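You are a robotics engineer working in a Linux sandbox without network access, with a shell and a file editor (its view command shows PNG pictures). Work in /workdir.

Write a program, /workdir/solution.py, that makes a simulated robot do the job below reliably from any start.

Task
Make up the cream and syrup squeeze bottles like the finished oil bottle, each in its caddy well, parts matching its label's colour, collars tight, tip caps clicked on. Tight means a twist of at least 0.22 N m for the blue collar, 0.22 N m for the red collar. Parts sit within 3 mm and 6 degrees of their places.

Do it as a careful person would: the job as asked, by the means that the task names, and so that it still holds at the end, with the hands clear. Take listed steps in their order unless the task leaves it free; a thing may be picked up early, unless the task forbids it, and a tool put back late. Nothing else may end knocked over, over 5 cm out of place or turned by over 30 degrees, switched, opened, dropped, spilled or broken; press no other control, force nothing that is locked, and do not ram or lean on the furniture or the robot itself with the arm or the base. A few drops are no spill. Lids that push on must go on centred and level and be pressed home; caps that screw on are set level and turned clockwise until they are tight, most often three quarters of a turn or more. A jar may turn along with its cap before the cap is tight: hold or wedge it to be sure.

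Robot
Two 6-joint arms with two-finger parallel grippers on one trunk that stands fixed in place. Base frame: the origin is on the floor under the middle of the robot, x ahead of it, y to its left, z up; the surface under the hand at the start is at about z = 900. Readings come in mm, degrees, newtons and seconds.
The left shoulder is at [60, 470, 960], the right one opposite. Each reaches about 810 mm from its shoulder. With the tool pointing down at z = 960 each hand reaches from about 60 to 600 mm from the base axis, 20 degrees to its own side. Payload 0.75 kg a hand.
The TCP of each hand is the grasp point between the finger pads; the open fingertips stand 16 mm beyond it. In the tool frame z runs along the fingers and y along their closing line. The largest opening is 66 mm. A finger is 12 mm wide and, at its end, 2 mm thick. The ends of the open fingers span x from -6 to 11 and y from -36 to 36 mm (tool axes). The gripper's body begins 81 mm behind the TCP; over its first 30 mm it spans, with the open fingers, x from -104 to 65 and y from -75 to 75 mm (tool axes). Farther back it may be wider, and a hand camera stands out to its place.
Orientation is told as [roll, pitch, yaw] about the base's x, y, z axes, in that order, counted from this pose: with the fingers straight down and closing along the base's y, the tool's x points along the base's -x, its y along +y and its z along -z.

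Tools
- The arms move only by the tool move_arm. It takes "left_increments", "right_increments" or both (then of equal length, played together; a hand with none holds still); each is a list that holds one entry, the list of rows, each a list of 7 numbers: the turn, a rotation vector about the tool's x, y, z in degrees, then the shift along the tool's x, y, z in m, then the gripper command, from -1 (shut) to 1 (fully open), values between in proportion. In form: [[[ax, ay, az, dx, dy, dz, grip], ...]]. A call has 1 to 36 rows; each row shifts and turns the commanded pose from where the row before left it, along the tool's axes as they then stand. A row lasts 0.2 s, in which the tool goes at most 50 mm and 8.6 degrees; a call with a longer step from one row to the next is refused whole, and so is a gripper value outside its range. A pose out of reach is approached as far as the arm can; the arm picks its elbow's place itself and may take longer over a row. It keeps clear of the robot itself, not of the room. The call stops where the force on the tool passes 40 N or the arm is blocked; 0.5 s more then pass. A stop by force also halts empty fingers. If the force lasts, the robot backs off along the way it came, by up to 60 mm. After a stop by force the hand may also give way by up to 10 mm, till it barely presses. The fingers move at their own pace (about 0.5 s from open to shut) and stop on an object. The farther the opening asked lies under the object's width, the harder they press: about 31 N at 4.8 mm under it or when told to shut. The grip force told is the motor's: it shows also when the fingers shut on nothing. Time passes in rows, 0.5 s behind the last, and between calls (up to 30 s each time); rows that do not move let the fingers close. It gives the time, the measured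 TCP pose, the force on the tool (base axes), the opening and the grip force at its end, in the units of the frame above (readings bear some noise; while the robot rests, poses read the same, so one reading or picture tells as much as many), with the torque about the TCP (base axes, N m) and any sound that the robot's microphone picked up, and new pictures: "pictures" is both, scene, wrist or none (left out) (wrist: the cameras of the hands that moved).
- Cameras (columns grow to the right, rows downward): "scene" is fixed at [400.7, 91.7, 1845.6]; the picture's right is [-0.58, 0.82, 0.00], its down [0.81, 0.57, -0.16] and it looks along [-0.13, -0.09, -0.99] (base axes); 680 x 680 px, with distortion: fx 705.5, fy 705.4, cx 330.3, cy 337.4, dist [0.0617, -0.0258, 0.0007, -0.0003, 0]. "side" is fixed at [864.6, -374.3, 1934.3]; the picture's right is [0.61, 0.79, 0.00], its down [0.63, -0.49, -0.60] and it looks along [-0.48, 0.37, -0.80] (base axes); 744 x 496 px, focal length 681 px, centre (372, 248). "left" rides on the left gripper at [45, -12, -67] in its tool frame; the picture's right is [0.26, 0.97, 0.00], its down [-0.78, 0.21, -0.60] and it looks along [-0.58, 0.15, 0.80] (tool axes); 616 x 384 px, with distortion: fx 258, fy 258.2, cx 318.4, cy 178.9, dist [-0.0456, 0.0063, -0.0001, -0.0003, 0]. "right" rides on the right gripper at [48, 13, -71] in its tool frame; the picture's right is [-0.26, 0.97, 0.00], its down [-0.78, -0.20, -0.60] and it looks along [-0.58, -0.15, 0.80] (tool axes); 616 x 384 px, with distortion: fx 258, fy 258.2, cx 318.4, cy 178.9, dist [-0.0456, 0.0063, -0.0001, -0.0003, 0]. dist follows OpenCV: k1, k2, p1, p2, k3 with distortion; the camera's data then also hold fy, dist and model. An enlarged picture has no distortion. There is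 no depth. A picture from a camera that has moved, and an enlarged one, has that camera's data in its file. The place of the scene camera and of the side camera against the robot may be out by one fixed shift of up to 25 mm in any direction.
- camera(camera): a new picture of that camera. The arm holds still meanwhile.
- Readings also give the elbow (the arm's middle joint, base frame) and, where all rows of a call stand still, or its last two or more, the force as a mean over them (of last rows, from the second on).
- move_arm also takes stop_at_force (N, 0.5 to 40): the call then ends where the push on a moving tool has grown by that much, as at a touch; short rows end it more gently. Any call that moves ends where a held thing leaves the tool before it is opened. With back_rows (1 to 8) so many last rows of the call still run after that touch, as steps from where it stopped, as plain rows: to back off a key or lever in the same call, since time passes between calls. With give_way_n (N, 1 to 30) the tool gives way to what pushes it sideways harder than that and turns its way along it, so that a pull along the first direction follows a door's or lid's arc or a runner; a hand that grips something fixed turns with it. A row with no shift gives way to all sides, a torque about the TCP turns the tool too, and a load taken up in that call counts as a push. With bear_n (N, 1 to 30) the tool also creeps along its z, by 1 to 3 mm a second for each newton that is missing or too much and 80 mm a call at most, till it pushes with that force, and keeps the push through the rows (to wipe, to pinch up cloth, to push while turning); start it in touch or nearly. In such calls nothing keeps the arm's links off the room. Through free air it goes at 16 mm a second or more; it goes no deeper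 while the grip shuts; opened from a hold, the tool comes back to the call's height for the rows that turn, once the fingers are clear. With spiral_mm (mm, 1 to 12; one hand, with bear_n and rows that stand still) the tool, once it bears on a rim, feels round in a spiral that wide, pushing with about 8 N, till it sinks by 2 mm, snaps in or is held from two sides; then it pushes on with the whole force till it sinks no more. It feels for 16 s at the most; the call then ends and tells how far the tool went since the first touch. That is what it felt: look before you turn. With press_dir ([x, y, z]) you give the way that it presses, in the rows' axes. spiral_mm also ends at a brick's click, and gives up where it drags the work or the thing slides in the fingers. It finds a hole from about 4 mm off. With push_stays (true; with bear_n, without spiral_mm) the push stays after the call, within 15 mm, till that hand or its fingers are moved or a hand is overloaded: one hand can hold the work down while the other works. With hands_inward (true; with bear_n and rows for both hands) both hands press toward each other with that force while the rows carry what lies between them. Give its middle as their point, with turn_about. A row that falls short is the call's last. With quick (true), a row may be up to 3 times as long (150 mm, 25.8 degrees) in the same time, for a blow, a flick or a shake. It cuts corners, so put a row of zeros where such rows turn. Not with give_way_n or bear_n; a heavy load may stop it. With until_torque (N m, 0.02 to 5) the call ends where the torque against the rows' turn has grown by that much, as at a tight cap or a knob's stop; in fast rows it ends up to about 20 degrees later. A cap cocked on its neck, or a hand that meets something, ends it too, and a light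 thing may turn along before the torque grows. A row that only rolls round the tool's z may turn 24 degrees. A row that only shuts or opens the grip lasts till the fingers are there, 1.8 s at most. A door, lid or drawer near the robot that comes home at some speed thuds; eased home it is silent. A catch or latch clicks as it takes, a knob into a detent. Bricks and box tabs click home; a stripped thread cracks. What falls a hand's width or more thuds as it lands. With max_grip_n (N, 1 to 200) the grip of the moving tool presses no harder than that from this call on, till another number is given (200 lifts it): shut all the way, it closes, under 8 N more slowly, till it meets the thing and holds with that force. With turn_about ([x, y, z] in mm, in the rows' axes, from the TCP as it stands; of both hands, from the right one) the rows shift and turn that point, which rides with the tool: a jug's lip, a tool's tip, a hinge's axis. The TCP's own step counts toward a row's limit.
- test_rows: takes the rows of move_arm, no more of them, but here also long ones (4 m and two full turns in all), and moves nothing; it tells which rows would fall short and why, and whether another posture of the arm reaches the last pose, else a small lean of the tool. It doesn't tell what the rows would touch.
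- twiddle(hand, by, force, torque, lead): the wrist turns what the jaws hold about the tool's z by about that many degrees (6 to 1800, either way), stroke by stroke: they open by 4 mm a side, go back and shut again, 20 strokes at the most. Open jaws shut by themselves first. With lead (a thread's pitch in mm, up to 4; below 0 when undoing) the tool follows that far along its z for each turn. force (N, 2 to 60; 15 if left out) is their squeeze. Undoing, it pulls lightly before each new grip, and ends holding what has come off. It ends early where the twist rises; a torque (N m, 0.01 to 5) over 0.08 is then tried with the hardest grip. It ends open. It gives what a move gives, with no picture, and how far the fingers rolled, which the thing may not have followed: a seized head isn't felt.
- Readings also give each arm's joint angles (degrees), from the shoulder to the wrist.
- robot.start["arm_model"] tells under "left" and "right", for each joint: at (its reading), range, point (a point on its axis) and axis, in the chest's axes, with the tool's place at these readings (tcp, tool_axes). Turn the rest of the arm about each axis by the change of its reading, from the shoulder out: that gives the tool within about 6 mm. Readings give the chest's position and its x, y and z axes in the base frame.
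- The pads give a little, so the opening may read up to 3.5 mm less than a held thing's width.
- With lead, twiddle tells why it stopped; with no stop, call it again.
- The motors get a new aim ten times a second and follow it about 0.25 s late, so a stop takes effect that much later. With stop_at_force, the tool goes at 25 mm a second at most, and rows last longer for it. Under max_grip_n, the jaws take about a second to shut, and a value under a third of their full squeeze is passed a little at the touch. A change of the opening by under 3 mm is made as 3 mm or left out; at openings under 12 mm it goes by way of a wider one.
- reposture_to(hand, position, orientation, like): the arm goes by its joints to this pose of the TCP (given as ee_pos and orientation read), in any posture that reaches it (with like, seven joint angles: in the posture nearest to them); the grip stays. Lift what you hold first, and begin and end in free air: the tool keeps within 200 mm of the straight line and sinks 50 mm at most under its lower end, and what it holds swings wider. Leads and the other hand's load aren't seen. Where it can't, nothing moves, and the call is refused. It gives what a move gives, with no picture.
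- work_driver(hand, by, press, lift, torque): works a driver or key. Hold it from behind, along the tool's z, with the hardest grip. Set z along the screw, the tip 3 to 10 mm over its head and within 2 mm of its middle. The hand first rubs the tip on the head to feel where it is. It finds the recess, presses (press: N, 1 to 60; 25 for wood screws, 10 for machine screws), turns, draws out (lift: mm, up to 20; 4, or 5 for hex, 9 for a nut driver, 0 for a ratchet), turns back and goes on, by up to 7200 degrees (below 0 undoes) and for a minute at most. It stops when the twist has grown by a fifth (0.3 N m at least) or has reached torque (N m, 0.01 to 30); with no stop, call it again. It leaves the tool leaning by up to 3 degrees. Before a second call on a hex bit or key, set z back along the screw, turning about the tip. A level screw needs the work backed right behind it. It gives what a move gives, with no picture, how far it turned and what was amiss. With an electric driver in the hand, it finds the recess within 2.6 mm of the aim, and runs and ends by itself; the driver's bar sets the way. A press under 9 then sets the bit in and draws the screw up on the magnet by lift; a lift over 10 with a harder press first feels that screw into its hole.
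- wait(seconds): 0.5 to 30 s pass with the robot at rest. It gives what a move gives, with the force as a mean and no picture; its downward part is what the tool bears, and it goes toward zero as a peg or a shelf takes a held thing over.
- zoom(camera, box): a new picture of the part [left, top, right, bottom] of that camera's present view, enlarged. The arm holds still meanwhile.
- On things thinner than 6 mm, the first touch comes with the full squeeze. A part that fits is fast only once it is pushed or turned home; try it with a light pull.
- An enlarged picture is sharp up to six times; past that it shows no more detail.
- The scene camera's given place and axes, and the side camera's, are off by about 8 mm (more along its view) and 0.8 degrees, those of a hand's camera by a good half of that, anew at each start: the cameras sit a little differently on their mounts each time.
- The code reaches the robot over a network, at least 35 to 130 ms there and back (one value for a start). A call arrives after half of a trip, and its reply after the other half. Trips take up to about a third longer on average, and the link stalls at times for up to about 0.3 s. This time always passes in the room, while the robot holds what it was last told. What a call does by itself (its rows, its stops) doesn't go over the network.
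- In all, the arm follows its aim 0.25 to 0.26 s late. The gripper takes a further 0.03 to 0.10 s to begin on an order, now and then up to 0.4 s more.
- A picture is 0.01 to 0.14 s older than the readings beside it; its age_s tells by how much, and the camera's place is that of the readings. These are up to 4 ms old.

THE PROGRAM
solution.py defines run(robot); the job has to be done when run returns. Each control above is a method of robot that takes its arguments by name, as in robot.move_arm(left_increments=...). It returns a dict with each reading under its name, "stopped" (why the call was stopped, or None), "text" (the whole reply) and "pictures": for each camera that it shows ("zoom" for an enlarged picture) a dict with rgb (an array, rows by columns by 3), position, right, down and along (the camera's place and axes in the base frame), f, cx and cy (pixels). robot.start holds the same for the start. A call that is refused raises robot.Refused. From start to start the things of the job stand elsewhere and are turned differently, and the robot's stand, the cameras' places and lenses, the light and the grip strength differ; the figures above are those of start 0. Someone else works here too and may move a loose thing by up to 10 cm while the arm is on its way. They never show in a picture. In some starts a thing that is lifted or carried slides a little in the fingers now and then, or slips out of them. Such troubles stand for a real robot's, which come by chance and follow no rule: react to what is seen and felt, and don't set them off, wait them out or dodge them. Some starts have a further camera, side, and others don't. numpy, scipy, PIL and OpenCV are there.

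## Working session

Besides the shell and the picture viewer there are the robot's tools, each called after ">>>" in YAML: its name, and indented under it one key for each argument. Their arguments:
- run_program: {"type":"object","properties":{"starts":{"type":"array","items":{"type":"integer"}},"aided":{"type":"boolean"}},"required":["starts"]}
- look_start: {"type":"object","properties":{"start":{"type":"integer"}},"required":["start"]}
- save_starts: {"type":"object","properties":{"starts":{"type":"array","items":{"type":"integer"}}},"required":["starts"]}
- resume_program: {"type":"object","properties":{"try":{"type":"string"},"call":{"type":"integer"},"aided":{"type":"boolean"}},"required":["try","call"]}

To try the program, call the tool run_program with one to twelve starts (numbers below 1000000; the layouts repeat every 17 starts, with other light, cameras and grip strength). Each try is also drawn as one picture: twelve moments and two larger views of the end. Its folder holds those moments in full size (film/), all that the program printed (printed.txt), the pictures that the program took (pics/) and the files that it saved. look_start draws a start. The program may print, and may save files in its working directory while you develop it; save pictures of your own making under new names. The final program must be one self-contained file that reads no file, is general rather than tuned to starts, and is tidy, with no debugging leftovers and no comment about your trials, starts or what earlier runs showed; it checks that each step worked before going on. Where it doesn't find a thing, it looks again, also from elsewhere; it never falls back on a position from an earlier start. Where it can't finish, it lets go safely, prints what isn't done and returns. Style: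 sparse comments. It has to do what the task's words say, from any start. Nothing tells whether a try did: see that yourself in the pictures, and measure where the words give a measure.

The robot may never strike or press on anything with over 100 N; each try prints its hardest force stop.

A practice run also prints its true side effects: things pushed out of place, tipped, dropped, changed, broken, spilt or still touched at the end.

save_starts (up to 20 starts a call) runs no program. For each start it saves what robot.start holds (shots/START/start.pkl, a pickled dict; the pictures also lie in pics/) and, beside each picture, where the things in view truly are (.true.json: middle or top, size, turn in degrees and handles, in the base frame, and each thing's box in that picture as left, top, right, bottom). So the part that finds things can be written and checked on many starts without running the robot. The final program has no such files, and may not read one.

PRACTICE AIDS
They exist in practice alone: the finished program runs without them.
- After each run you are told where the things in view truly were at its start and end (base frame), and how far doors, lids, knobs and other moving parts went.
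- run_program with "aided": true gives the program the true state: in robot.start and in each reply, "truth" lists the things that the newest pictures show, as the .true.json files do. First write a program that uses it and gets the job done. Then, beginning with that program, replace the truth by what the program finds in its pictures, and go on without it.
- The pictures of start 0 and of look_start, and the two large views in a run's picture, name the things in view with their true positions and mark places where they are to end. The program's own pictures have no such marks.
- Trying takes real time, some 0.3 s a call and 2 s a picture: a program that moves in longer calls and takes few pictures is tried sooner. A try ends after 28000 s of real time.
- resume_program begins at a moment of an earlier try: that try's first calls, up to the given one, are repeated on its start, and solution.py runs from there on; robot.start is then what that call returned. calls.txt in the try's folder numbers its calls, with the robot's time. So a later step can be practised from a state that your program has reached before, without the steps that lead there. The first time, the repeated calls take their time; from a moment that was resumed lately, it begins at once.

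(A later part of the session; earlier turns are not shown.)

```bash
cd /workdir; cat parts/a_geometry.py parts/b_model.py
```

```text
"""Makes up the cream and syrup squeeze bottles in their caddy wells.

Units are mm, degrees and newtons; poses are 4 x 4 matrices. One Kalman filter holds the errors of
the arms and cameras and the places of the things, and is corrected by their outlines in pictures.
"""
import itertools
import re
from types import SimpleNamespace

import cv2
import numpy as np
from scipy.signal import fftconvolve
from scipy.spatial.transform import Rotation

inv, norm = np.linalg.inv, np.linalg.norm
RANDOM = np.random.default_rng(0)

TABLE = 900.0
SIGN = {'left': -1, 'right': 1}
PLAIN, RED, BLUE, GREEN, DARK = range(5)


def kind_of(name):
    return name.split()[-1]


def colour_of(name):
    return {'red': RED, 'blue': BLUE, 'green': GREEN}.get(name.split()[0], PLAIN)


# ---------------------------------------------------------------- geometry

def shift(x=0.0, y=0.0, z=0.0):
    pose = np.eye(4)
    pose[:3, 3] = x, y, z
    return pose


def turn(axis, angle):
    i, j = {'x': (1, 2), 'y': (2, 0), 'z': (0, 1)}[axis]
    pose = np.eye(4)
    pose[i, i] = pose[j, j] = np.cos(np.radians(angle))
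    pose[j, i] = np.sin(np.radians(angle))
    pose[i, j] = -pose[j, i]
    return pose


def swung(yaw, pitch):
    """Rotation matrices for a turn about z followed by one about the new y, in radians."""
    cy, sy, cp, sp = np.cos(yaw), np.sin(yaw), np.cos(pitch), np.sin(pitch)
    return np.stack([cy * cp, -sy, cy * sp, sy * cp, cy, sy * sp, -sp, 0 * sp, cp], -1).reshape(np.shape(yaw) + (3, 3))


def carry(pose, points):
    return points @ pose[:3, :3].T + pose[:3, 3]


def wrap(angle, period=360.0):
    return (angle + period / 2) % period - period / 2


def bearing(vector):
    return np.degrees(np.arctan2(vector[1], vector[0]))


def lean(pose):
    return np.degrees(np.arccos(np.clip(pose[2, 2], -1, 1)))


def lies(pose):
    return lean(pose) > 45


def pitch(pose, headings):
    """How far a thing's axis leans toward these headings."""
    toward = norm(pose[:2, 2]) * np.cos(np.radians(headings - bearing(pose[:3, 2])))
    return np.degrees(np.arctan2(toward, pose[2, 2]))


def turn_between(a, b):
    return Rotation.from_matrix(a[:3, :3].T @ b[:3, :3]).as_rotvec(degrees=True)


def on_table(x, y, yaw=0.0):
    return shift(x, y, TABLE) @ turn('z', yaw)


def ring(z, half_x, half_y=None, corner=None, x=0.0, y=0.0):
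    """A rounded rectangle at height z; a circle if only half_x is given."""
    half_y, corner = half_y or half_x, corner or half_x
    angles = np.radians(np.add.outer(np.arange(4) * 90, np.linspace(0, 90, 11)).ravel())
    quadrants = np.repeat([[1, 1], [-1, 1], [-1, -1], [1, -1]], 11, axis=0)
    flat = quadrants * [half_x - corner, half_y - corner] + corner * np.c_[np.cos(angles), np.sin(angles)]
    return np.c_[flat + [x, y], np.full(len(flat), z)]


class Shape:
    """A stack of rings. Painted sections bear the thing's colour; marks are rims of holes in its top."""

    def __init__(self, levels, painted=None, creases=(), marks=()):
        self.rings = np.array([ring(*level) for level in levels])
        self.marks = [ring(*mark) for mark in marks]
        self.creases = list(creases)
        low, high = self.rings[:-1], self.rings[1:]
        normals = np.cross(np.roll(high, -1, 1) - low, high - np.roll(low, -1, 1))
        for j in range(1, normals.shape[1] + 1):
            j %= normals.shape[1]
            flat = norm(normals[:, j], axis=1) < 1e-6
            normals[flat, j] = normals[flat, j - 1]
        self.normals = normals / norm(normals, axis=2, keepdims=True)
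        self.offsets = (self.normals * low).sum(2)
        self.solid = solid = np.flatnonzero(high[:, 0, 2] > low[:, 0, 2])
        ends = np.tile([[0, 0, -1.0], [0, 0, 1.0]], (len(solid), 1, 1))
        self.planes = np.concatenate([self.normals[solid], ends], axis=1)
        self.limits = np.c_[self.offsets[solid], -low[solid, 0, 2], high[solid, 0, 2]]
        self.painted = np.array([painted is None or k in painted for k in solid])
        points = self.rings.reshape(-1, 3)
        self.middle = (points.min(0) + points.max(0)) / 2
        self.radius = norm(points - self.middle, axis=1).max()
        self.height = points[:, 2].max()

    def edges(self, eye):
        """End points of the silhouette, crease and mark segments as seen from eye."""
        count = self.rings.shape[1]
        faces = np.vstack([np.full(count, eye[2] < self.rings[0, 0, 2]), self.normals @ eye > self.offsets,
                           np.full(count, eye[2] > self.height)])
        level = faces[1:] != faces[:-1]
        for k in self.creases:
            level[k] |= faces[k] | faces[k + 1]
        upright = faces[1:-1] != np.roll(faces[1:-1], 1, 1)
        marks = self.marks if eye[2] > self.height else []
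        starts = [self.rings[level], self.rings[:-1][upright]] + marks
        ends = [np.roll(self.rings, -1, 1)[level], self.rings[1:][upright]] + [np.roll(m, -1, 0) for m in marks]
        return np.concatenate(starts), np.concatenate(ends)

    def cast(self, eye, rays, grow):
        """Distance along each unit ray to the shape (inf for a miss) and the paint hit: 1, 0 or, in glare, -1."""
        depth, paint = np.full(len(rays), np.inf), np.zeros(len(rays), int)
        near = norm(np.cross(self.middle - eye, rays), axis=1) < self.radius + grow
        if near.any():
            slope = np.einsum('nj,kfj->nkf', rays[near], self.planes, optimize=True) + 1e-12
            reach = (self.limits + grow - self.planes @ eye) / slope
            enter = np.where(slope < 0, reach, -np.inf).max(2)
            leave = np.where(slope > 0, reach, np.inf).min(2)
            hits = np.where((enter < leave) & (leave > 0), enter, np.inf)
            first = np.arange(len(hits)), hits.argmin(1)
            grazed_top = (enter == reach[..., -1])[first] & (rays[near, 2] > -0.6)
            depth[near], paint[near] = hits[first], self.painted[first[1]] * np.where(grazed_top, -1, 1)
        return depth, paint


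def finger_shape(side, levels):
    return Shape([(z, (x1 - x0) / 2, (y1 - y0) / 2, 0.05, (x0 + x1) / 2, side * (y0 + y1) / 2)
                  for z, x0, x1, y0, y1 in levels])


WELL_X, CADDY_TOP, LABEL_MIDDLE = 48.0, 35.5, 69.5
BODY = [(0, 20.9, 20.9, 8.0), (2.9, 23.57, 23.57, 9.5), (51.6, 23.57, 23.57, 9.5), (87.4, 23.57, 23.57, 9.5),
        (97.3, 23.3, 23.3, 9.5), (101.9, 21.8, 21.8, 12.9), (108.8, 15.2), (108.8, 14.3)]
SHAPES = {
    'caddy': Shape([(1.8, 91.9, 41.9, 6), (CADDY_TOP, 91.9, 41.9, 6)], painted=(), creases=[1],
                   marks=[(CADDY_TOP, 24.37, 24.37, 0.3, x) for x in (-WELL_X, WELL_X)]),
    'bottle': Shape(BODY + [(123.9, 14.3)], painted=[2], creases=[2, 3], marks=[(123.9, 12.0)]),
    'nozzle': Shape([(0, 9.9), (8.6, 9.9), (8.6, 14.08), (10.8, 14.08), (10.8, 8), (25.1, 8), (36.7, 3.34),
                     (46.4, 3.33), (49.7, 2.2)], creases=[3]),
    'collar': Shape([(0, 19.24), (15, 19.24), (15.8, 17.8)], marks=[(15.8, 9.08)]),
    'cap': Shape([(0, 7.4), (15.5, 7.4), (17.8, 6)]),
    'oil': Shape(BODY + [(113.2, 14.3), (113.2, 19.24), (128.2, 19.24), (129, 17.8), (129, 8), (140, 8),
                         (151.8, 3.4), (151.8, 7.4), (167.3, 7.4), (169.6, 6)],
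                 painted=[2, *range(8, 17)], creases=[2, 3]),
}
FINGER_TIP = [(-20, -14.48, 15.52, 3.49, 17.83), (16.1, -1.64, 8.22, -0.09, 1.99)]
FINGER_ROOT = [(-81, -30, 28, 8.5, 44), (-50, -26, 23.5, 6.2, 44), (-19, -14.5, 16, 3.2, 19)]
FALLEN = {'bottle': shift(-62, 0, 23.57) @ turn('y', 90), 'nozzle': shift(-22, 0, 16.6) @ turn('y', 107),
          'cap': shift(-9, 0, 7.4) @ turn('y', 90)}


def fallen_poses(kind, step):
    """The ways, step degrees apart, in which a thing that has fallen over may lie on the counter."""
    return [turn('z', yaw) @ FALLEN[kind] for yaw in range(0, 360, step)]


# ---------------------------------------------------------------- kinematics and state estimate

UPPER_ARM, ELBOW_OFFSET, FOREARM, HAND = 300.0, 59.55, 300.0, 200.0


def shoulder(side):
    return np.array([60.0, -470.0 * SIGN[side], 960.0])


def links(side, q):
    s = SIGN[side]
    return [turn('z', s * q[0]), turn('y', q[1]), shift(ELBOW_OFFSET, 0, UPPER_ARM) @ turn('y', q[2]),
            shift(z=FOREARM) @ turn('z', s * q[3]), turn('y', q[4]), turn('z', s * q[5])]


def forward(side, q):
    return np.linalg.multi_dot([shift(*shoulder(side)), *links(side, q), shift(z=HAND)])


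def inverse(side, poses):
    """Joint angles for one pose or an array of them, with the arm stretched toward those out of reach."""
    wrist = poses[..., :3, 3] - HAND * poses[..., :3, 2] - shoulder(side)
    span, upper = norm(wrist, axis=-1), np.hypot(UPPER_ARM, ELBOW_OFFSET)
    swing = np.arctan2(wrist[..., 1], wrist[..., 0])
    slope = np.arccos(wrist[..., 2] / span)
    a = np.arccos(np.clip((upper ** 2 + span ** 2 - FOREARM ** 2) / (2 * upper * span), -1, 1))
    b = np.arccos(np.clip((FOREARM ** 2 + span ** 2 - upper ** 2) / (2 * FOREARM * span), -1, 1))
    bend, s = np.arctan2(ELBOW_OFFSET, UPPER_ARM), SIGN[side]
    rest = np.swapaxes(swung(swing, slope + b), -1, -2) @ poses[..., :3, :3]
    return np.degrees(np.stack([
        s * swing, slope - a - bend, a + b + bend, s * np.arctan2(rest[..., 1, 2], rest[..., 0, 2]),
        np.arccos(np.clip(rest[..., 2, 2], -1, 1)), s * np.arctan2(rest[..., 2, 1], -rest[..., 2, 0])], -1))


def variance(spread):
    return np.diag(np.r_[np.radians(spread[:3]), spread[3:]] ** 2)


class Model:
    """A tree of frames, each with a nominal pose in its parent and a small estimated error."""

    WOBBLE = (0.12, 0.12, 0.12, 0.4, 0.4, 0.4)

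    def __init__(self):
        self.parent, self.nominal, self.slot, self.things, self.joints = {}, {}, {}, {}, {}
        self.x, self.P = np.zeros(0), np.zeros((0, 0))

    def put(self, name, parent, nominal, spread):
        """Places a frame anew; spread is the standard error of its three turns and three shifts."""
        if name not in self.slot:
            self.slot[name] = slice(len(self.x), len(self.x) + 6)
            self.x, self.P = np.pad(self.x, (0, 6)), np.pad(self.P, (0, 6))
        self.parent[name], self.nominal[name] = parent, nominal
        self.forget(name, spread)

    def forget(self, name, spread):
        i = self.slot[name]
        self.x[i] = self.P[i] = self.P[:, i] = 0
        self.loosen(name, spread)

    def loosen(self, name, spread):
        """Adds to a frame's errors: along its own axes if it has a parent, else along the base's."""
        i, axes = self.slot[name], np.kron(np.eye(2), np.eye(3) if self.parent[name] else self.nominal[name][:3, :3])
        self.P[i, i] += axes.T @ variance(spread) @ axes

    def snapshot(self):
        return {key: value.copy() for key, value in vars(self).items()}

    def restore(self, snapshot):
        vars(self).update({key: value.copy() for key, value in snapshot.items()})

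    def add_thing(self, name, parent, nominal, spread):
        self.things[name] = SHAPES[kind_of(name)], colour_of(name)
        self.put(name, parent, nominal, spread)

    def add_arm(self, side, mount):
        self.put(side + ' base', None, shift(*shoulder(side)), (0.5, 0.5, 0.1, 7, 4, 3))
        parent = side + ' base'
        for k, (axis, error) in enumerate(zip((2, 1, 1, 2, 1, 2), (0.7, 0.6, 0.6, 3.2, 2.5, 2.8))):
            spread = np.array([0.05, 0.05, 0.05, 0.5, 0.5, 0.5])
            spread[axis] = error
            self.put(f'{side} {k}', parent, np.eye(4), spread)
            parent = f'{side} {k}'
        self.put(side + ' tool', parent, shift(z=HAND), self.WOBBLE)
        self.put(side, side + ' tool', mount, (0.5, 0.5, 0.5, 3.5, 3.5, 9))
        for sign in (-1, 1):
            for part, levels in (('finger', FINGER_TIP), ('knuckle', FINGER_ROOT)):
                name = f'{side} {part} {sign}'
                self.put(name, side + ' tool', np.eye(4), (0, 0, 0, 0.05, 0.15, 0.05))
                self.things[name] = finger_shape(sign, levels), DARK

    def set_arm(self, side, q, opening):
        """Poses an arm as read. What the joint errors leave unexplained fades as the arm moves on."""
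        keep = np.exp(-norm(q - self.joints.get(side, q)) / 40)
        i = self.slot[side + ' tool']
        self.x[i] *= keep
        self.P[i] *= keep
        self.P[:, i] *= keep
        self.P[i, i] += (1 - keep ** 2) * variance(self.WOBBLE)
        self.joints[side] = q
        for k, link in enumerate(links(side, q)):
            self.nominal[f'{side} {k}'] = link
        for sign, part in itertools.product((-1, 1), ('finger', 'knuckle')):
            self.nominal[f'{side} {part} {sign}'] = shift(y=sign * opening / 2)

    def error(self, name):
        x = self.x[self.slot[name]]
        pose = shift(*x[3:])
        pose[:3, :3] = cv2.Rodrigues(x[:3])[0]
        return pose

    def local(self, name):
        return self.nominal[name] @ self.error(name)

    def pose(self, name):
        return np.eye(4) if name is None else self.pose(self.parent[name]) @ self.local(name)

    def jacobian(self, name):
        """How the frame's twist about the origin depends on the state."""
        jacobian, pose = np.zeros((6, len(self.x))), self.pose(name)
        while name is not None:
            axes, before = pose[:3, :3], pose @ inv(self.error(name))
            jacobian[:, self.slot[name]] = np.block(
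                [[axes, np.zeros((3, 3))], [np.cross(pose[:3, 3], axes.T).T, before[:3, :3]]])
            pose, name = before @ inv(self.nominal[name]), self.parent[name]
        return jacobian

    def tool_at(self, side, q):
        pose = self.pose(side + ' base')
        for k, link in enumerate(links(side, q)):
            pose = pose @ link @ self.error(f'{side} {k}')
        return pose @ self.local(side + ' tool')

    def joints_for(self, side, pose):
        """The joint readings at which the tool truly has this pose."""
        q = ideal = inverse(side, pose)
        for _ in range(4):
            q = q + ideal - inverse(side, self.tool_at(side, q))
        return q
```

```bash
cd /workdir; cat parts/c_vision.py
```

```text
# ---------------------------------------------------------------- vision

GRID_STEP = 3.0
GRID = np.stack(np.meshgrid(np.arange(200, 700, GRID_STEP), np.arange(-630, 630, GRID_STEP)), -1)


def ramp(value, low, high):
    return np.clip((value - low) / (high - low), 0, 1)


def picture_pose(picture):
    pose = shift(*picture['position'])
    pose[:3, :3] = Rotation.from_matrix(np.c_[picture['right'], picture['down'], picture['along']]).as_matrix()
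    return pose


class View:
    """An undistorted picture with its colour maps, balanced on the counter (white), which fills a wide view.

    For a hand camera, arm holds the joint angles and the opening.
    """

    def __init__(self, camera, picture, arm=None, white=None):
        self.camera, self.picture, self.arm, self.f = camera, picture, arm, picture['f']
        self.centre = np.array([picture['cx'], picture['cy']]) - 0.5
        self.image = picture['rgb'].astype(np.float32)
        self.size = np.array(self.image.shape[1::-1])
        if 'dist' in picture:
            ideal = np.array([[self.f, 0, self.centre[0]], [0, self.f, self.centre[1]], [0, 0, 1]])
            real = ideal.copy()
            real[1, 1] = picture.get('fy', self.f)
            grid = cv2.initUndistortRectifyMap(real, np.array(picture['dist'], float), None, ideal,
                                               tuple(map(int, self.size)), cv2.CV_32FC1)
            self.image = cv2.remap(self.image, *grid, cv2.INTER_LINEAR, borderMode=cv2.BORDER_REPLICATE)
        log = np.log(cv2.GaussianBlur(self.image, (0, 0), 0.6) + 12)
        grey, bright, hue = log.mean(2), log.max(2), log[..., ::2] - log[..., 1:2]
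        usable = bright < max(np.log(257), np.percentile(bright, 20))
        self.white = np.median(hue[usable & (grey >= np.median(grey[usable]))], 0) if white is None else white
        warm, cold = np.moveaxis(hue - self.white, 2, 0)
        self.maps = np.stack([
            grey,
            ramp(warm, 0.2, 0.45) * ramp(cold / np.maximum(warm, 0.1), -0.55, -0.3),
            ramp(cold - warm, 0.22, 0.55) * ramp(cold, 0.1, 0.25),
            ramp(-warm, 0.1, 0.27) * ramp(-cold, 0.03, 0.25),
            ramp(np.percentile(bright, 85) - bright, 0.3, 1.0)]).astype(np.float32)

    def project(self, points):
        return points[..., :2] / points[..., 2:] * self.f + self.centre

    def rays(self, pixels):
        rays = np.c_[(pixels - self.centre) / self.f, np.ones(len(pixels))]
        return rays / norm(rays, axis=1, keepdims=True)

    def shows(self, pixels, margin=5):
        return ((pixels > margin) & (pixels < self.size - 1 - margin)).all(-1)

    def blurred(self, sigma):
        return np.stack([cv2.GaussianBlur(layer, (0, 0), sigma) for layer in self.maps])

    def values(self, maps, pixels, channel):
        u, v = np.moveaxis(np.clip(np.rint(pixels), 0, self.size - 1).astype(int), -1, 0)
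        return maps[channel, v, u]

    def contrast(self, maps, pixels, across, channel):
        """How well edges show at pixels: their colour on the inner side only, or any step for plain ones."""
        step = self.values(maps, pixels - across, channel) - self.values(maps, pixels + across, channel)
        return np.where(channel == PLAIN, np.minimum(abs(step) * 2, 0.5), step) * self.shows(pixels, 0)


def trace(bodies, rays, grow=0.0):
    """Depth and colour of the first body on each ray; bodies are (shape, colour, camera pose in the shape)."""
    depth, colours = np.full(len(rays), np.inf), np.zeros(len(rays), int)
    for shape, colour, camera in bodies:
        hit, paint = shape.cast(camera[:3, 3], rays @ camera[:3, :3].T, grow)
        nearer = hit < depth
        depth[nearer], colours[nearer] = hit[nearer], colour * paint[nearer]
    return depth, colours


def outline(view, body, others, count=110):
    """Points along a body's visible edges, with normals that point away from its colour."""
    shape, colour, camera = body
    starts, ends = (carry(inv(camera), points) for points in shape.edges(camera[:3, 3]))
    ahead = np.minimum(starts[:, 2], ends[:, 2]) > 15
    starts, ends = starts[ahead], ends[ahead]
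    steps = view.project(ends) - view.project(starts)
    lengths = np.r_[0, np.cumsum(np.minimum(norm(steps, axis=1), 600))]
    gap = np.clip(lengths[-1] / count, 2, 14)
    marks = np.arange(gap / 2, lengths[-1], gap)
    k = np.searchsorted(lengths, marks) - 1
    points = starts[k] + (ends - starts)[k] * ((marks - lengths[k]) / np.diff(lengths)[k])[:, None]
    pixels, normals = view.project(points), steps[k] @ [[0, 1], [-1, 0]] / norm(steps[k], axis=1, keepdims=True)
    rays, distance = view.rays(pixels), norm(points, axis=1)
    seen = view.shows(pixels)
    if seen.any():
        seen[seen] = trace([body], rays[seen], -0.15)[0] > distance[seen] - 0.3
        seen[seen] = trace(others, rays[seen], 0.25)[0] > distance[seen] - 1.5
    if seen.sum() < 6:
        return None
    points, pixels, normals = points[seen], pixels[seen], normals[seen]
    offset = normals * np.maximum(0.6, 0.4 * view.f / points[:, 2:])
    inner, outer = trace([body] + others, view.rays(np.r_[pixels - offset, pixels + offset]))[1].reshape(2, -1)
    normals[(outer == colour) & (inner != colour)] *= -1
    channel = np.where(((inner == colour) != (outer == colour)) & (np.minimum(inner, outer) >= 0), colour, PLAIN)
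    return SimpleNamespace(points=points, pixels=pixels, normals=normals, channel=channel,
                           share=seen.mean(), scale=view.f / points[:, 2].mean())


def pixel_motion(view, camera, points):
    """How the pixels of points (camera frame) move with a twist of their body about the base's origin."""
    by_point = view.f / points[:, 2, None, None] * np.concatenate(
        [np.tile(np.eye(2), (len(points), 1, 1)), -points[:, :2, None] / points[:, 2, None, None]], axis=2)
    by_shift = by_point @ camera[:3, :3].T
    return np.concatenate([np.cross(carry(camera, points)[:, None], by_shift), by_shift], axis=2)


def pin(model, view, name, spread):
    """Ties a thing, to within spread, to the place in the view where the model now has it."""
    camera = model.pose(view.camera)
    point = carry(inv(camera) @ model.pose(name), model.things[name][0].middle)
    rows = pixel_motion(view, camera, point[None])[0] @ (model.jacobian(name) - model.jacobian(view.camera))
    cross = model.P @ rows.T
    model.P = model.P - cross @ inv(rows @ cross + np.eye(2) * (spread * view.f / point[2]) ** 2) @ cross.T


def find_edges(view, line, window):
    """Offset along each normal to the likeliest edge within the window, and whether there is one."""
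    steps = np.arange(-window - 1.5, window + 1.51, 0.5)
    grid = line.pixels[:, None] + line.normals[:, None] * steps[:, None]
    along = line.normals @ [[0, 1], [-1, 0]]
    profile = sum(cv2.remap(view.image, (grid + k * along[:, None]).astype(np.float32), None, cv2.INTER_LINEAR,
                            borderMode=cv2.BORDER_REPLICATE) for k in (-1.2, 0, 1.2)) / 3
    slope = norm(profile[:, 4:] - profile[:, :-4], axis=2)
    before, here, after, steps = slope[:, :-2], slope[:, 1:-1], slope[:, 2:], steps[3:-3]
    match = view.contrast(view.maps, grid[:, 3:-3], 2.5 * line.normals[:, None], line.channel[:, None])
    weight = np.where(line.channel[:, None] == PLAIN, (abs(steps) <= 4) * np.exp(-(steps / min(window, 4)) ** 2),
                      (0.2 + np.maximum(match, 0)) * np.exp(-(steps / window) ** 2))
    score = ((here >= after) & (here > before)) * np.minimum(here, 70) * weight
    best = np.arange(len(score)), score.argmax(1)
    bend = np.minimum((before - 2 * here + after)[best], -1e-6)
    return steps[best[1]] + np.clip(0.25 * (before - after)[best] / bend, -0.5, 0.5), score[best] > 6


class Fit:
    """Fits the outlines of some things to one view, from coarse to fine, and corrects the model by them."""

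    def __init__(self, model, view, names):
        self.model, self.view, self.names = model, view, list(names)
        if view.arm:
            model.set_arm(view.camera, *view.arm)
        self.prior, self.covariance, self.lines = model.x.copy(), model.P, {}

    def draw(self):
        model, view = self.model, self.view
        camera, motion = model.pose(view.camera), model.jacobian(view.camera)
        bodies = visible_bodies(model, view)
        self.lines = {}
        for name in self.names:
            line = name in bodies and outline(view, bodies[name], [b for n, b in bodies.items() if n != name])
            if line:
                line.motion = pixel_motion(view, camera, line.points) @ (model.jacobian(name) - motion)
                self.lines[name] = line
        return bool(self.lines)

    def stacked(self, field):
        return np.concatenate([getattr(line, field) for line in self.lines.values()])

    def solve(self, offsets, weights, tolerance):
        """One robust Gauss-Newton step that moves the outline points by offsets along their normals."""
        model = self.model
        rows = np.einsum('ni,nij->nj', self.stacked('normals'), self.stacked('motion'))
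        wanted = offsets + rows @ (model.x - self.prior)
        misses = offsets
        for _ in range(4):
            weighted = rows.T * (weights / (1 + (misses / tolerance) ** 2) ** 2)
            self.covariance = np.linalg.solve(np.eye(len(model.x)) + model.P @ (weighted @ rows), model.P)
            change = self.covariance @ (weighted @ wanted)
            misses = wanted - rows @ change
        model.x, self.surprise = self.prior + change, change @ weighted @ misses

    def modes(self):
        """The chief ways in which the outlines may be displaced, one standard error each, and how far they are."""
        motion = self.stacked('motion').reshape(-1, len(self.prior))
        values, vectors = np.linalg.eigh(self.model.P)
        errors = np.sqrt(np.maximum(values, 1e-12))
        left, sizes, right = np.linalg.svd(motion @ vectors * errors, full_matrices=False)
        return (left * sizes)[:, :7].T.reshape(7, -1, 2), right[:7] @ ((self.model.x - self.prior) @ vectors / errors)

    def search(self, limit):
        """Random search for the displacement under which the outlines show best; gives the range searched."""
        modes, gone = self.modes()
        sizes = np.sqrt((modes ** 2).sum(2).mean(1)) + 1e-9
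        limit = min(limit, sizes[0])
        if limit < 1.2:
            return limit
        widths = np.minimum(limit / sizes, 1)
        pick = RANDOM.permutation(modes.shape[1])[:220]
        pixels, normals, channel = (self.stacked(field)[pick] for field in ('pixels', 'normals', 'channel'))
        mean, covariance = np.zeros(len(modes)), 1.5 * np.diag(widths ** 2)
        for count, fineness in ((1500, 3), (400, 4), (400, 6), (400, 8)):
            blur = np.clip(norm(widths * sizes) / fineness, 0.8, 12)
            tries = RANDOM.multivariate_normal(mean, covariance, count)
            moved = pixels + np.tensordot(tries, modes[:, pick], 1)
            score = self.view.contrast(self.view.blurred(blur), moved, (0.7 + blur) * normals, channel).mean(1)
            best = tries[np.argsort(0.003 * ((gone + tries) ** 2).sum(1) - score)[:20]]
            mean, covariance = best.mean(0), 1.3 * np.cov(best.T) + 0.003 * np.diag(widths ** 2)
        offsets = (np.tensordot(best[:5].mean(0), modes, 1) * self.stacked('normals')).sum(1)
        self.solve(offsets, np.full(len(offsets), 100 / len(offsets) / blur ** 2), np.inf)
        return limit

    def refine(self, window):
        offsets, weights = [], []
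        for line in self.lines.values():
            offset, found = find_edges(self.view, line, window)
            close = found & (abs(offset) < max(0.9, 0.35 * line.scale))
            tinted = line.channel != PLAIN
            tint = self.view.contrast(self.view.maps, line.pixels, np.clip(line.scale, 1.5, 4) * line.normals,
                                      line.channel)
            line.quality = np.r_[close, (close & (tint > 0.12))[tinted]].mean()
            offsets.append(offset)
            weights.append(found * min(1, 25 / len(found)) / (0.35 ** 2 + (0.1 * line.scale) ** 2))
        self.solve(np.concatenate(offsets), np.concatenate(weights), max(1.0, window / 2))

    def run(self):
        """Returns, for each thing in view, the share of its outline that was found."""
        limit, windows = np.inf, [4, 2.5, 2]
        while limit > 3 and self.draw():
            limit = self.search(limit) / 3
            windows = [9, 6, 4, 4, 2.5, 2] if limit > 1.5 else windows
        for window in windows:
            if self.draw():
                self.refine(window)
        return {name: line.quality - max(self.surprise - 22, 0) / 35 for name, line in self.lines.items()}

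    def filled(self):
        """The things whose outlines enclose their colour, which is all that shows before a like background."""
        names = set()
        for name, line in self.lines.items():
            inner = self.view.values(self.view.maps, line.pixels - np.clip(2.5 * line.scale, 2.5, 8) * line.normals,
                                     line.channel)[line.channel != PLAIN]
            if len(inner) > 3 and (inner > 0.2).mean() > 0.8:
                names.add(name)
        return names

    def accept(self):
        self.model.P = (self.covariance + self.covariance.T) / 2

    def reject(self):
        self.model.x = self.prior


def visible_bodies(model, view):
    camera, bodies = model.pose(view.camera), {}
    for name, (shape, colour) in model.things.items():
        if colour != DARK or name.startswith(view.camera):
            pose = inv(model.pose(name)) @ camera
            middle = carry(inv(pose), shape.middle)
            if (abs(middle[:2]) < (middle[2] + 2 * shape.radius) * (abs(view.centre - view.size / 2) + view.size / 2)
                    / view.f + shape.radius).all():
                bodies[name] = shape, colour, pose
    return bodies


def coloured_silhouette(shape, corners, eye, size):
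    """Draws a shape from its rings' pixels: 1 where it is coloured, 2 where a bottle's filling may be."""
    mask = np.zeros(size[::-1], np.uint8)
    first = shape.painted.argmax()
    for k in np.argsort(-norm(shape.rings[shape.solid].mean(1) - eye, axis=1)):
        hull = cv2.convexHull(np.rint(16 * corners[shape.solid[k]:shape.solid[k] + 2]).astype(np.int32).reshape(-1, 2))
        cv2.fillConvexPoly(mask, hull, 2 if k < first else int(shape.painted[k]), shift=4)
    return mask


def match_silhouette(view, layer, camera, shape, pose):
    """Slides a thing's silhouette over the colour map near this pose; gives the best score and pose."""
    points = carry(inv(camera) @ pose, shape.rings)
    if points[..., 2].min() < 15:
        return 0, pose
    pixels = view.project(points)
    low, span = pixels.min((0, 1)), np.ptp(pixels, axis=(0, 1))
    zoom, rim, reach = 40 / span.max(), 4, 16
    size = np.ceil(span * zoom).astype(int) + 2 * rim + 1
    mask = coloured_silhouette(shape, (pixels - low) * zoom + rim, carry(inv(pose), camera[:3, 3]), size)
    inside = mask == 1
    around = (cv2.dilate(np.uint8(inside), np.ones((2 * rim + 1,) * 2)) > 0) & (mask == 0)
    if inside.sum() < 30:
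        return 0, pose
    window = cv2.warpAffine(layer, np.c_[zoom * np.eye(2), rim + reach - zoom * low], tuple(size + 2 * reach))
    scores = cv2.matchTemplate(window, np.float32(inside / inside.sum() - around / around.sum()), cv2.TM_CCORR)
    _, score, _, corner = cv2.minMaxLoc(scores)
    middle = carry(pose, shape.middle)
    pixel = view.project(carry(inv(camera), middle)) + (np.array(corner) - reach) / zoom
    ray = camera[:3, :3] @ view.rays(pixel[None])[0]
    return score, shift(*camera[:3, 3] + ray * (middle[2] - camera[2, 3]) / min(ray[2], -0.05) - middle) @ pose


def unexplained(model, view, colour, ignored=()):
    """The map of a colour, without the places where known things show."""
    free = np.ones(view.size[::-1], np.uint8)
    for name, (shape, _, camera) in visible_bodies(model, view).items():
        if name not in ignored:
            points = carry(inv(camera), shape.rings)
            points[..., 2] = np.maximum(points[..., 2], 5)
            pixels = np.rint(view.project(points)).astype(np.int32)
            for k in shape.solid:
                cv2.fillConvexPoly(free, cv2.convexHull(pixels[k:k + 2].reshape(-1, 2)), 0)
    return view.maps[colour] * cv2.erode(free, np.ones((3, 3)))


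def from_above(view, layer, camera, height):
    """A map redrawn on GRID at a height over the counter."""
    points = carry(inv(camera), np.dstack([GRID, np.full(GRID.shape[:2], TABLE + height)]))
    points[..., 2] = np.maximum(points[..., 2], 1)
    return cv2.remap(layer, view.project(points).astype(np.float32), None, cv2.INTER_LINEAR)


def peaks(response, least, count):
    tops = np.argwhere((response == cv2.dilate(response, np.ones((7, 7)))) & (response > least))
    return [tuple(top) for top in tops[np.argsort(-response[tuple(tops.T)])[:count]]]


def part_candidates(view, layer, camera, shape, rests):
    """Scores and poses of a coloured thing on the counter, best first; rests are the ways it may lie."""
    plan = from_above(view, layer, camera, carry(rests[0], shape.middle)[2])
    sigma = shape.rings[..., 1].max() / 4
    found = []
    for top in peaks(cv2.GaussianBlur(plan, (0, 0), sigma) - 0.8 * cv2.GaussianBlur(plan, (0, 0), 2 * sigma), 0.06, 10):
        tries = [on_table(*GRID[top] - carry(rest, shape.middle)[:2]) @ rest for rest in rests]
        _, pose = max((match_silhouette(view, layer, camera, shape, pose) for pose in tries), key=lambda m: m[0])
        score, pose = match_silhouette(view, layer, camera, shape, pose)
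        if score > 0.5 and all(norm(pose[:3, 3] - other[:3, 3]) > 8 for _, other in found):
            found.append((score, pose))
    return sorted(found, key=lambda m: -m[0])[:3]


def caddy_candidates(view, camera):
    """Poses at which the picture's edges run along the rims of the caddy's top, best first."""
    plan = from_above(view, cv2.GaussianBlur(view.maps[PLAIN], (0, 0), 0.8), camera, CADDY_TOP)
    slope = cv2.Sobel(plan, -1, 1, 0) + 1j * cv2.Sobel(plan, -1, 0, 1)
    field = slope ** 2 / (abs(slope) ** 2 + 0.15)
    rims = np.array([SHAPES['caddy'].rings[-1], *SHAPES['caddy'].marks]) @ [1, 1j, 0]
    sides = (np.roll(rims, -1, 1) - rims).ravel()
    points = rims.ravel() + np.linspace(0, 1, 100)[:, None] * sides
    weights = np.conj(1j * sides) ** 2 / np.maximum(abs(sides), 1e-6) / abs(sides).sum() / len(points)
    yaws, scores = np.arange(0, 180, 4), []
    for spin in np.exp(1j * np.radians(yaws)):
        cells, kernel = np.rint(points * spin / GRID_STEP) + 35 + 35j, np.zeros((71, 71), complex)
        np.add.at(kernel, (cells.imag.astype(int), cells.real.astype(int)), weights / spin ** 2)
        scores.append(fftconvolve(field, kernel, 'same').real)
    return [on_table(*GRID[top], yaws[np.argmax(scores, 0)[top]]) for top in peaks(np.max(scores, 0), 0.2, 2)]


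def bare_spots(view, camera, front):
    """Well separated spots on bare counter beyond x = front, those nearest to the middle of the work first."""
    bare = from_above(view, 1 - view.maps[1:].max(0), camera, 0) > 0.6
    room = cv2.distanceTransform(np.pad(np.uint8(bare), 1), cv2.DIST_L2, 3)[1:-1, 1:-1] * GRID_STEP
    merit, spots = np.minimum(room, 70) - norm((GRID - [370, 0]) * [0.3, 0.1], axis=2), []
    merit[(room < 35) | (GRID[..., 0] < front)] = -np.inf
    while merit.max() > -np.inf and len(spots) < 20:
        spots.append(GRID.reshape(-1, 2)[merit.argmax()])
        merit[norm(GRID - spots[-1], axis=2) < 50] = -np.inf
    return spots
```

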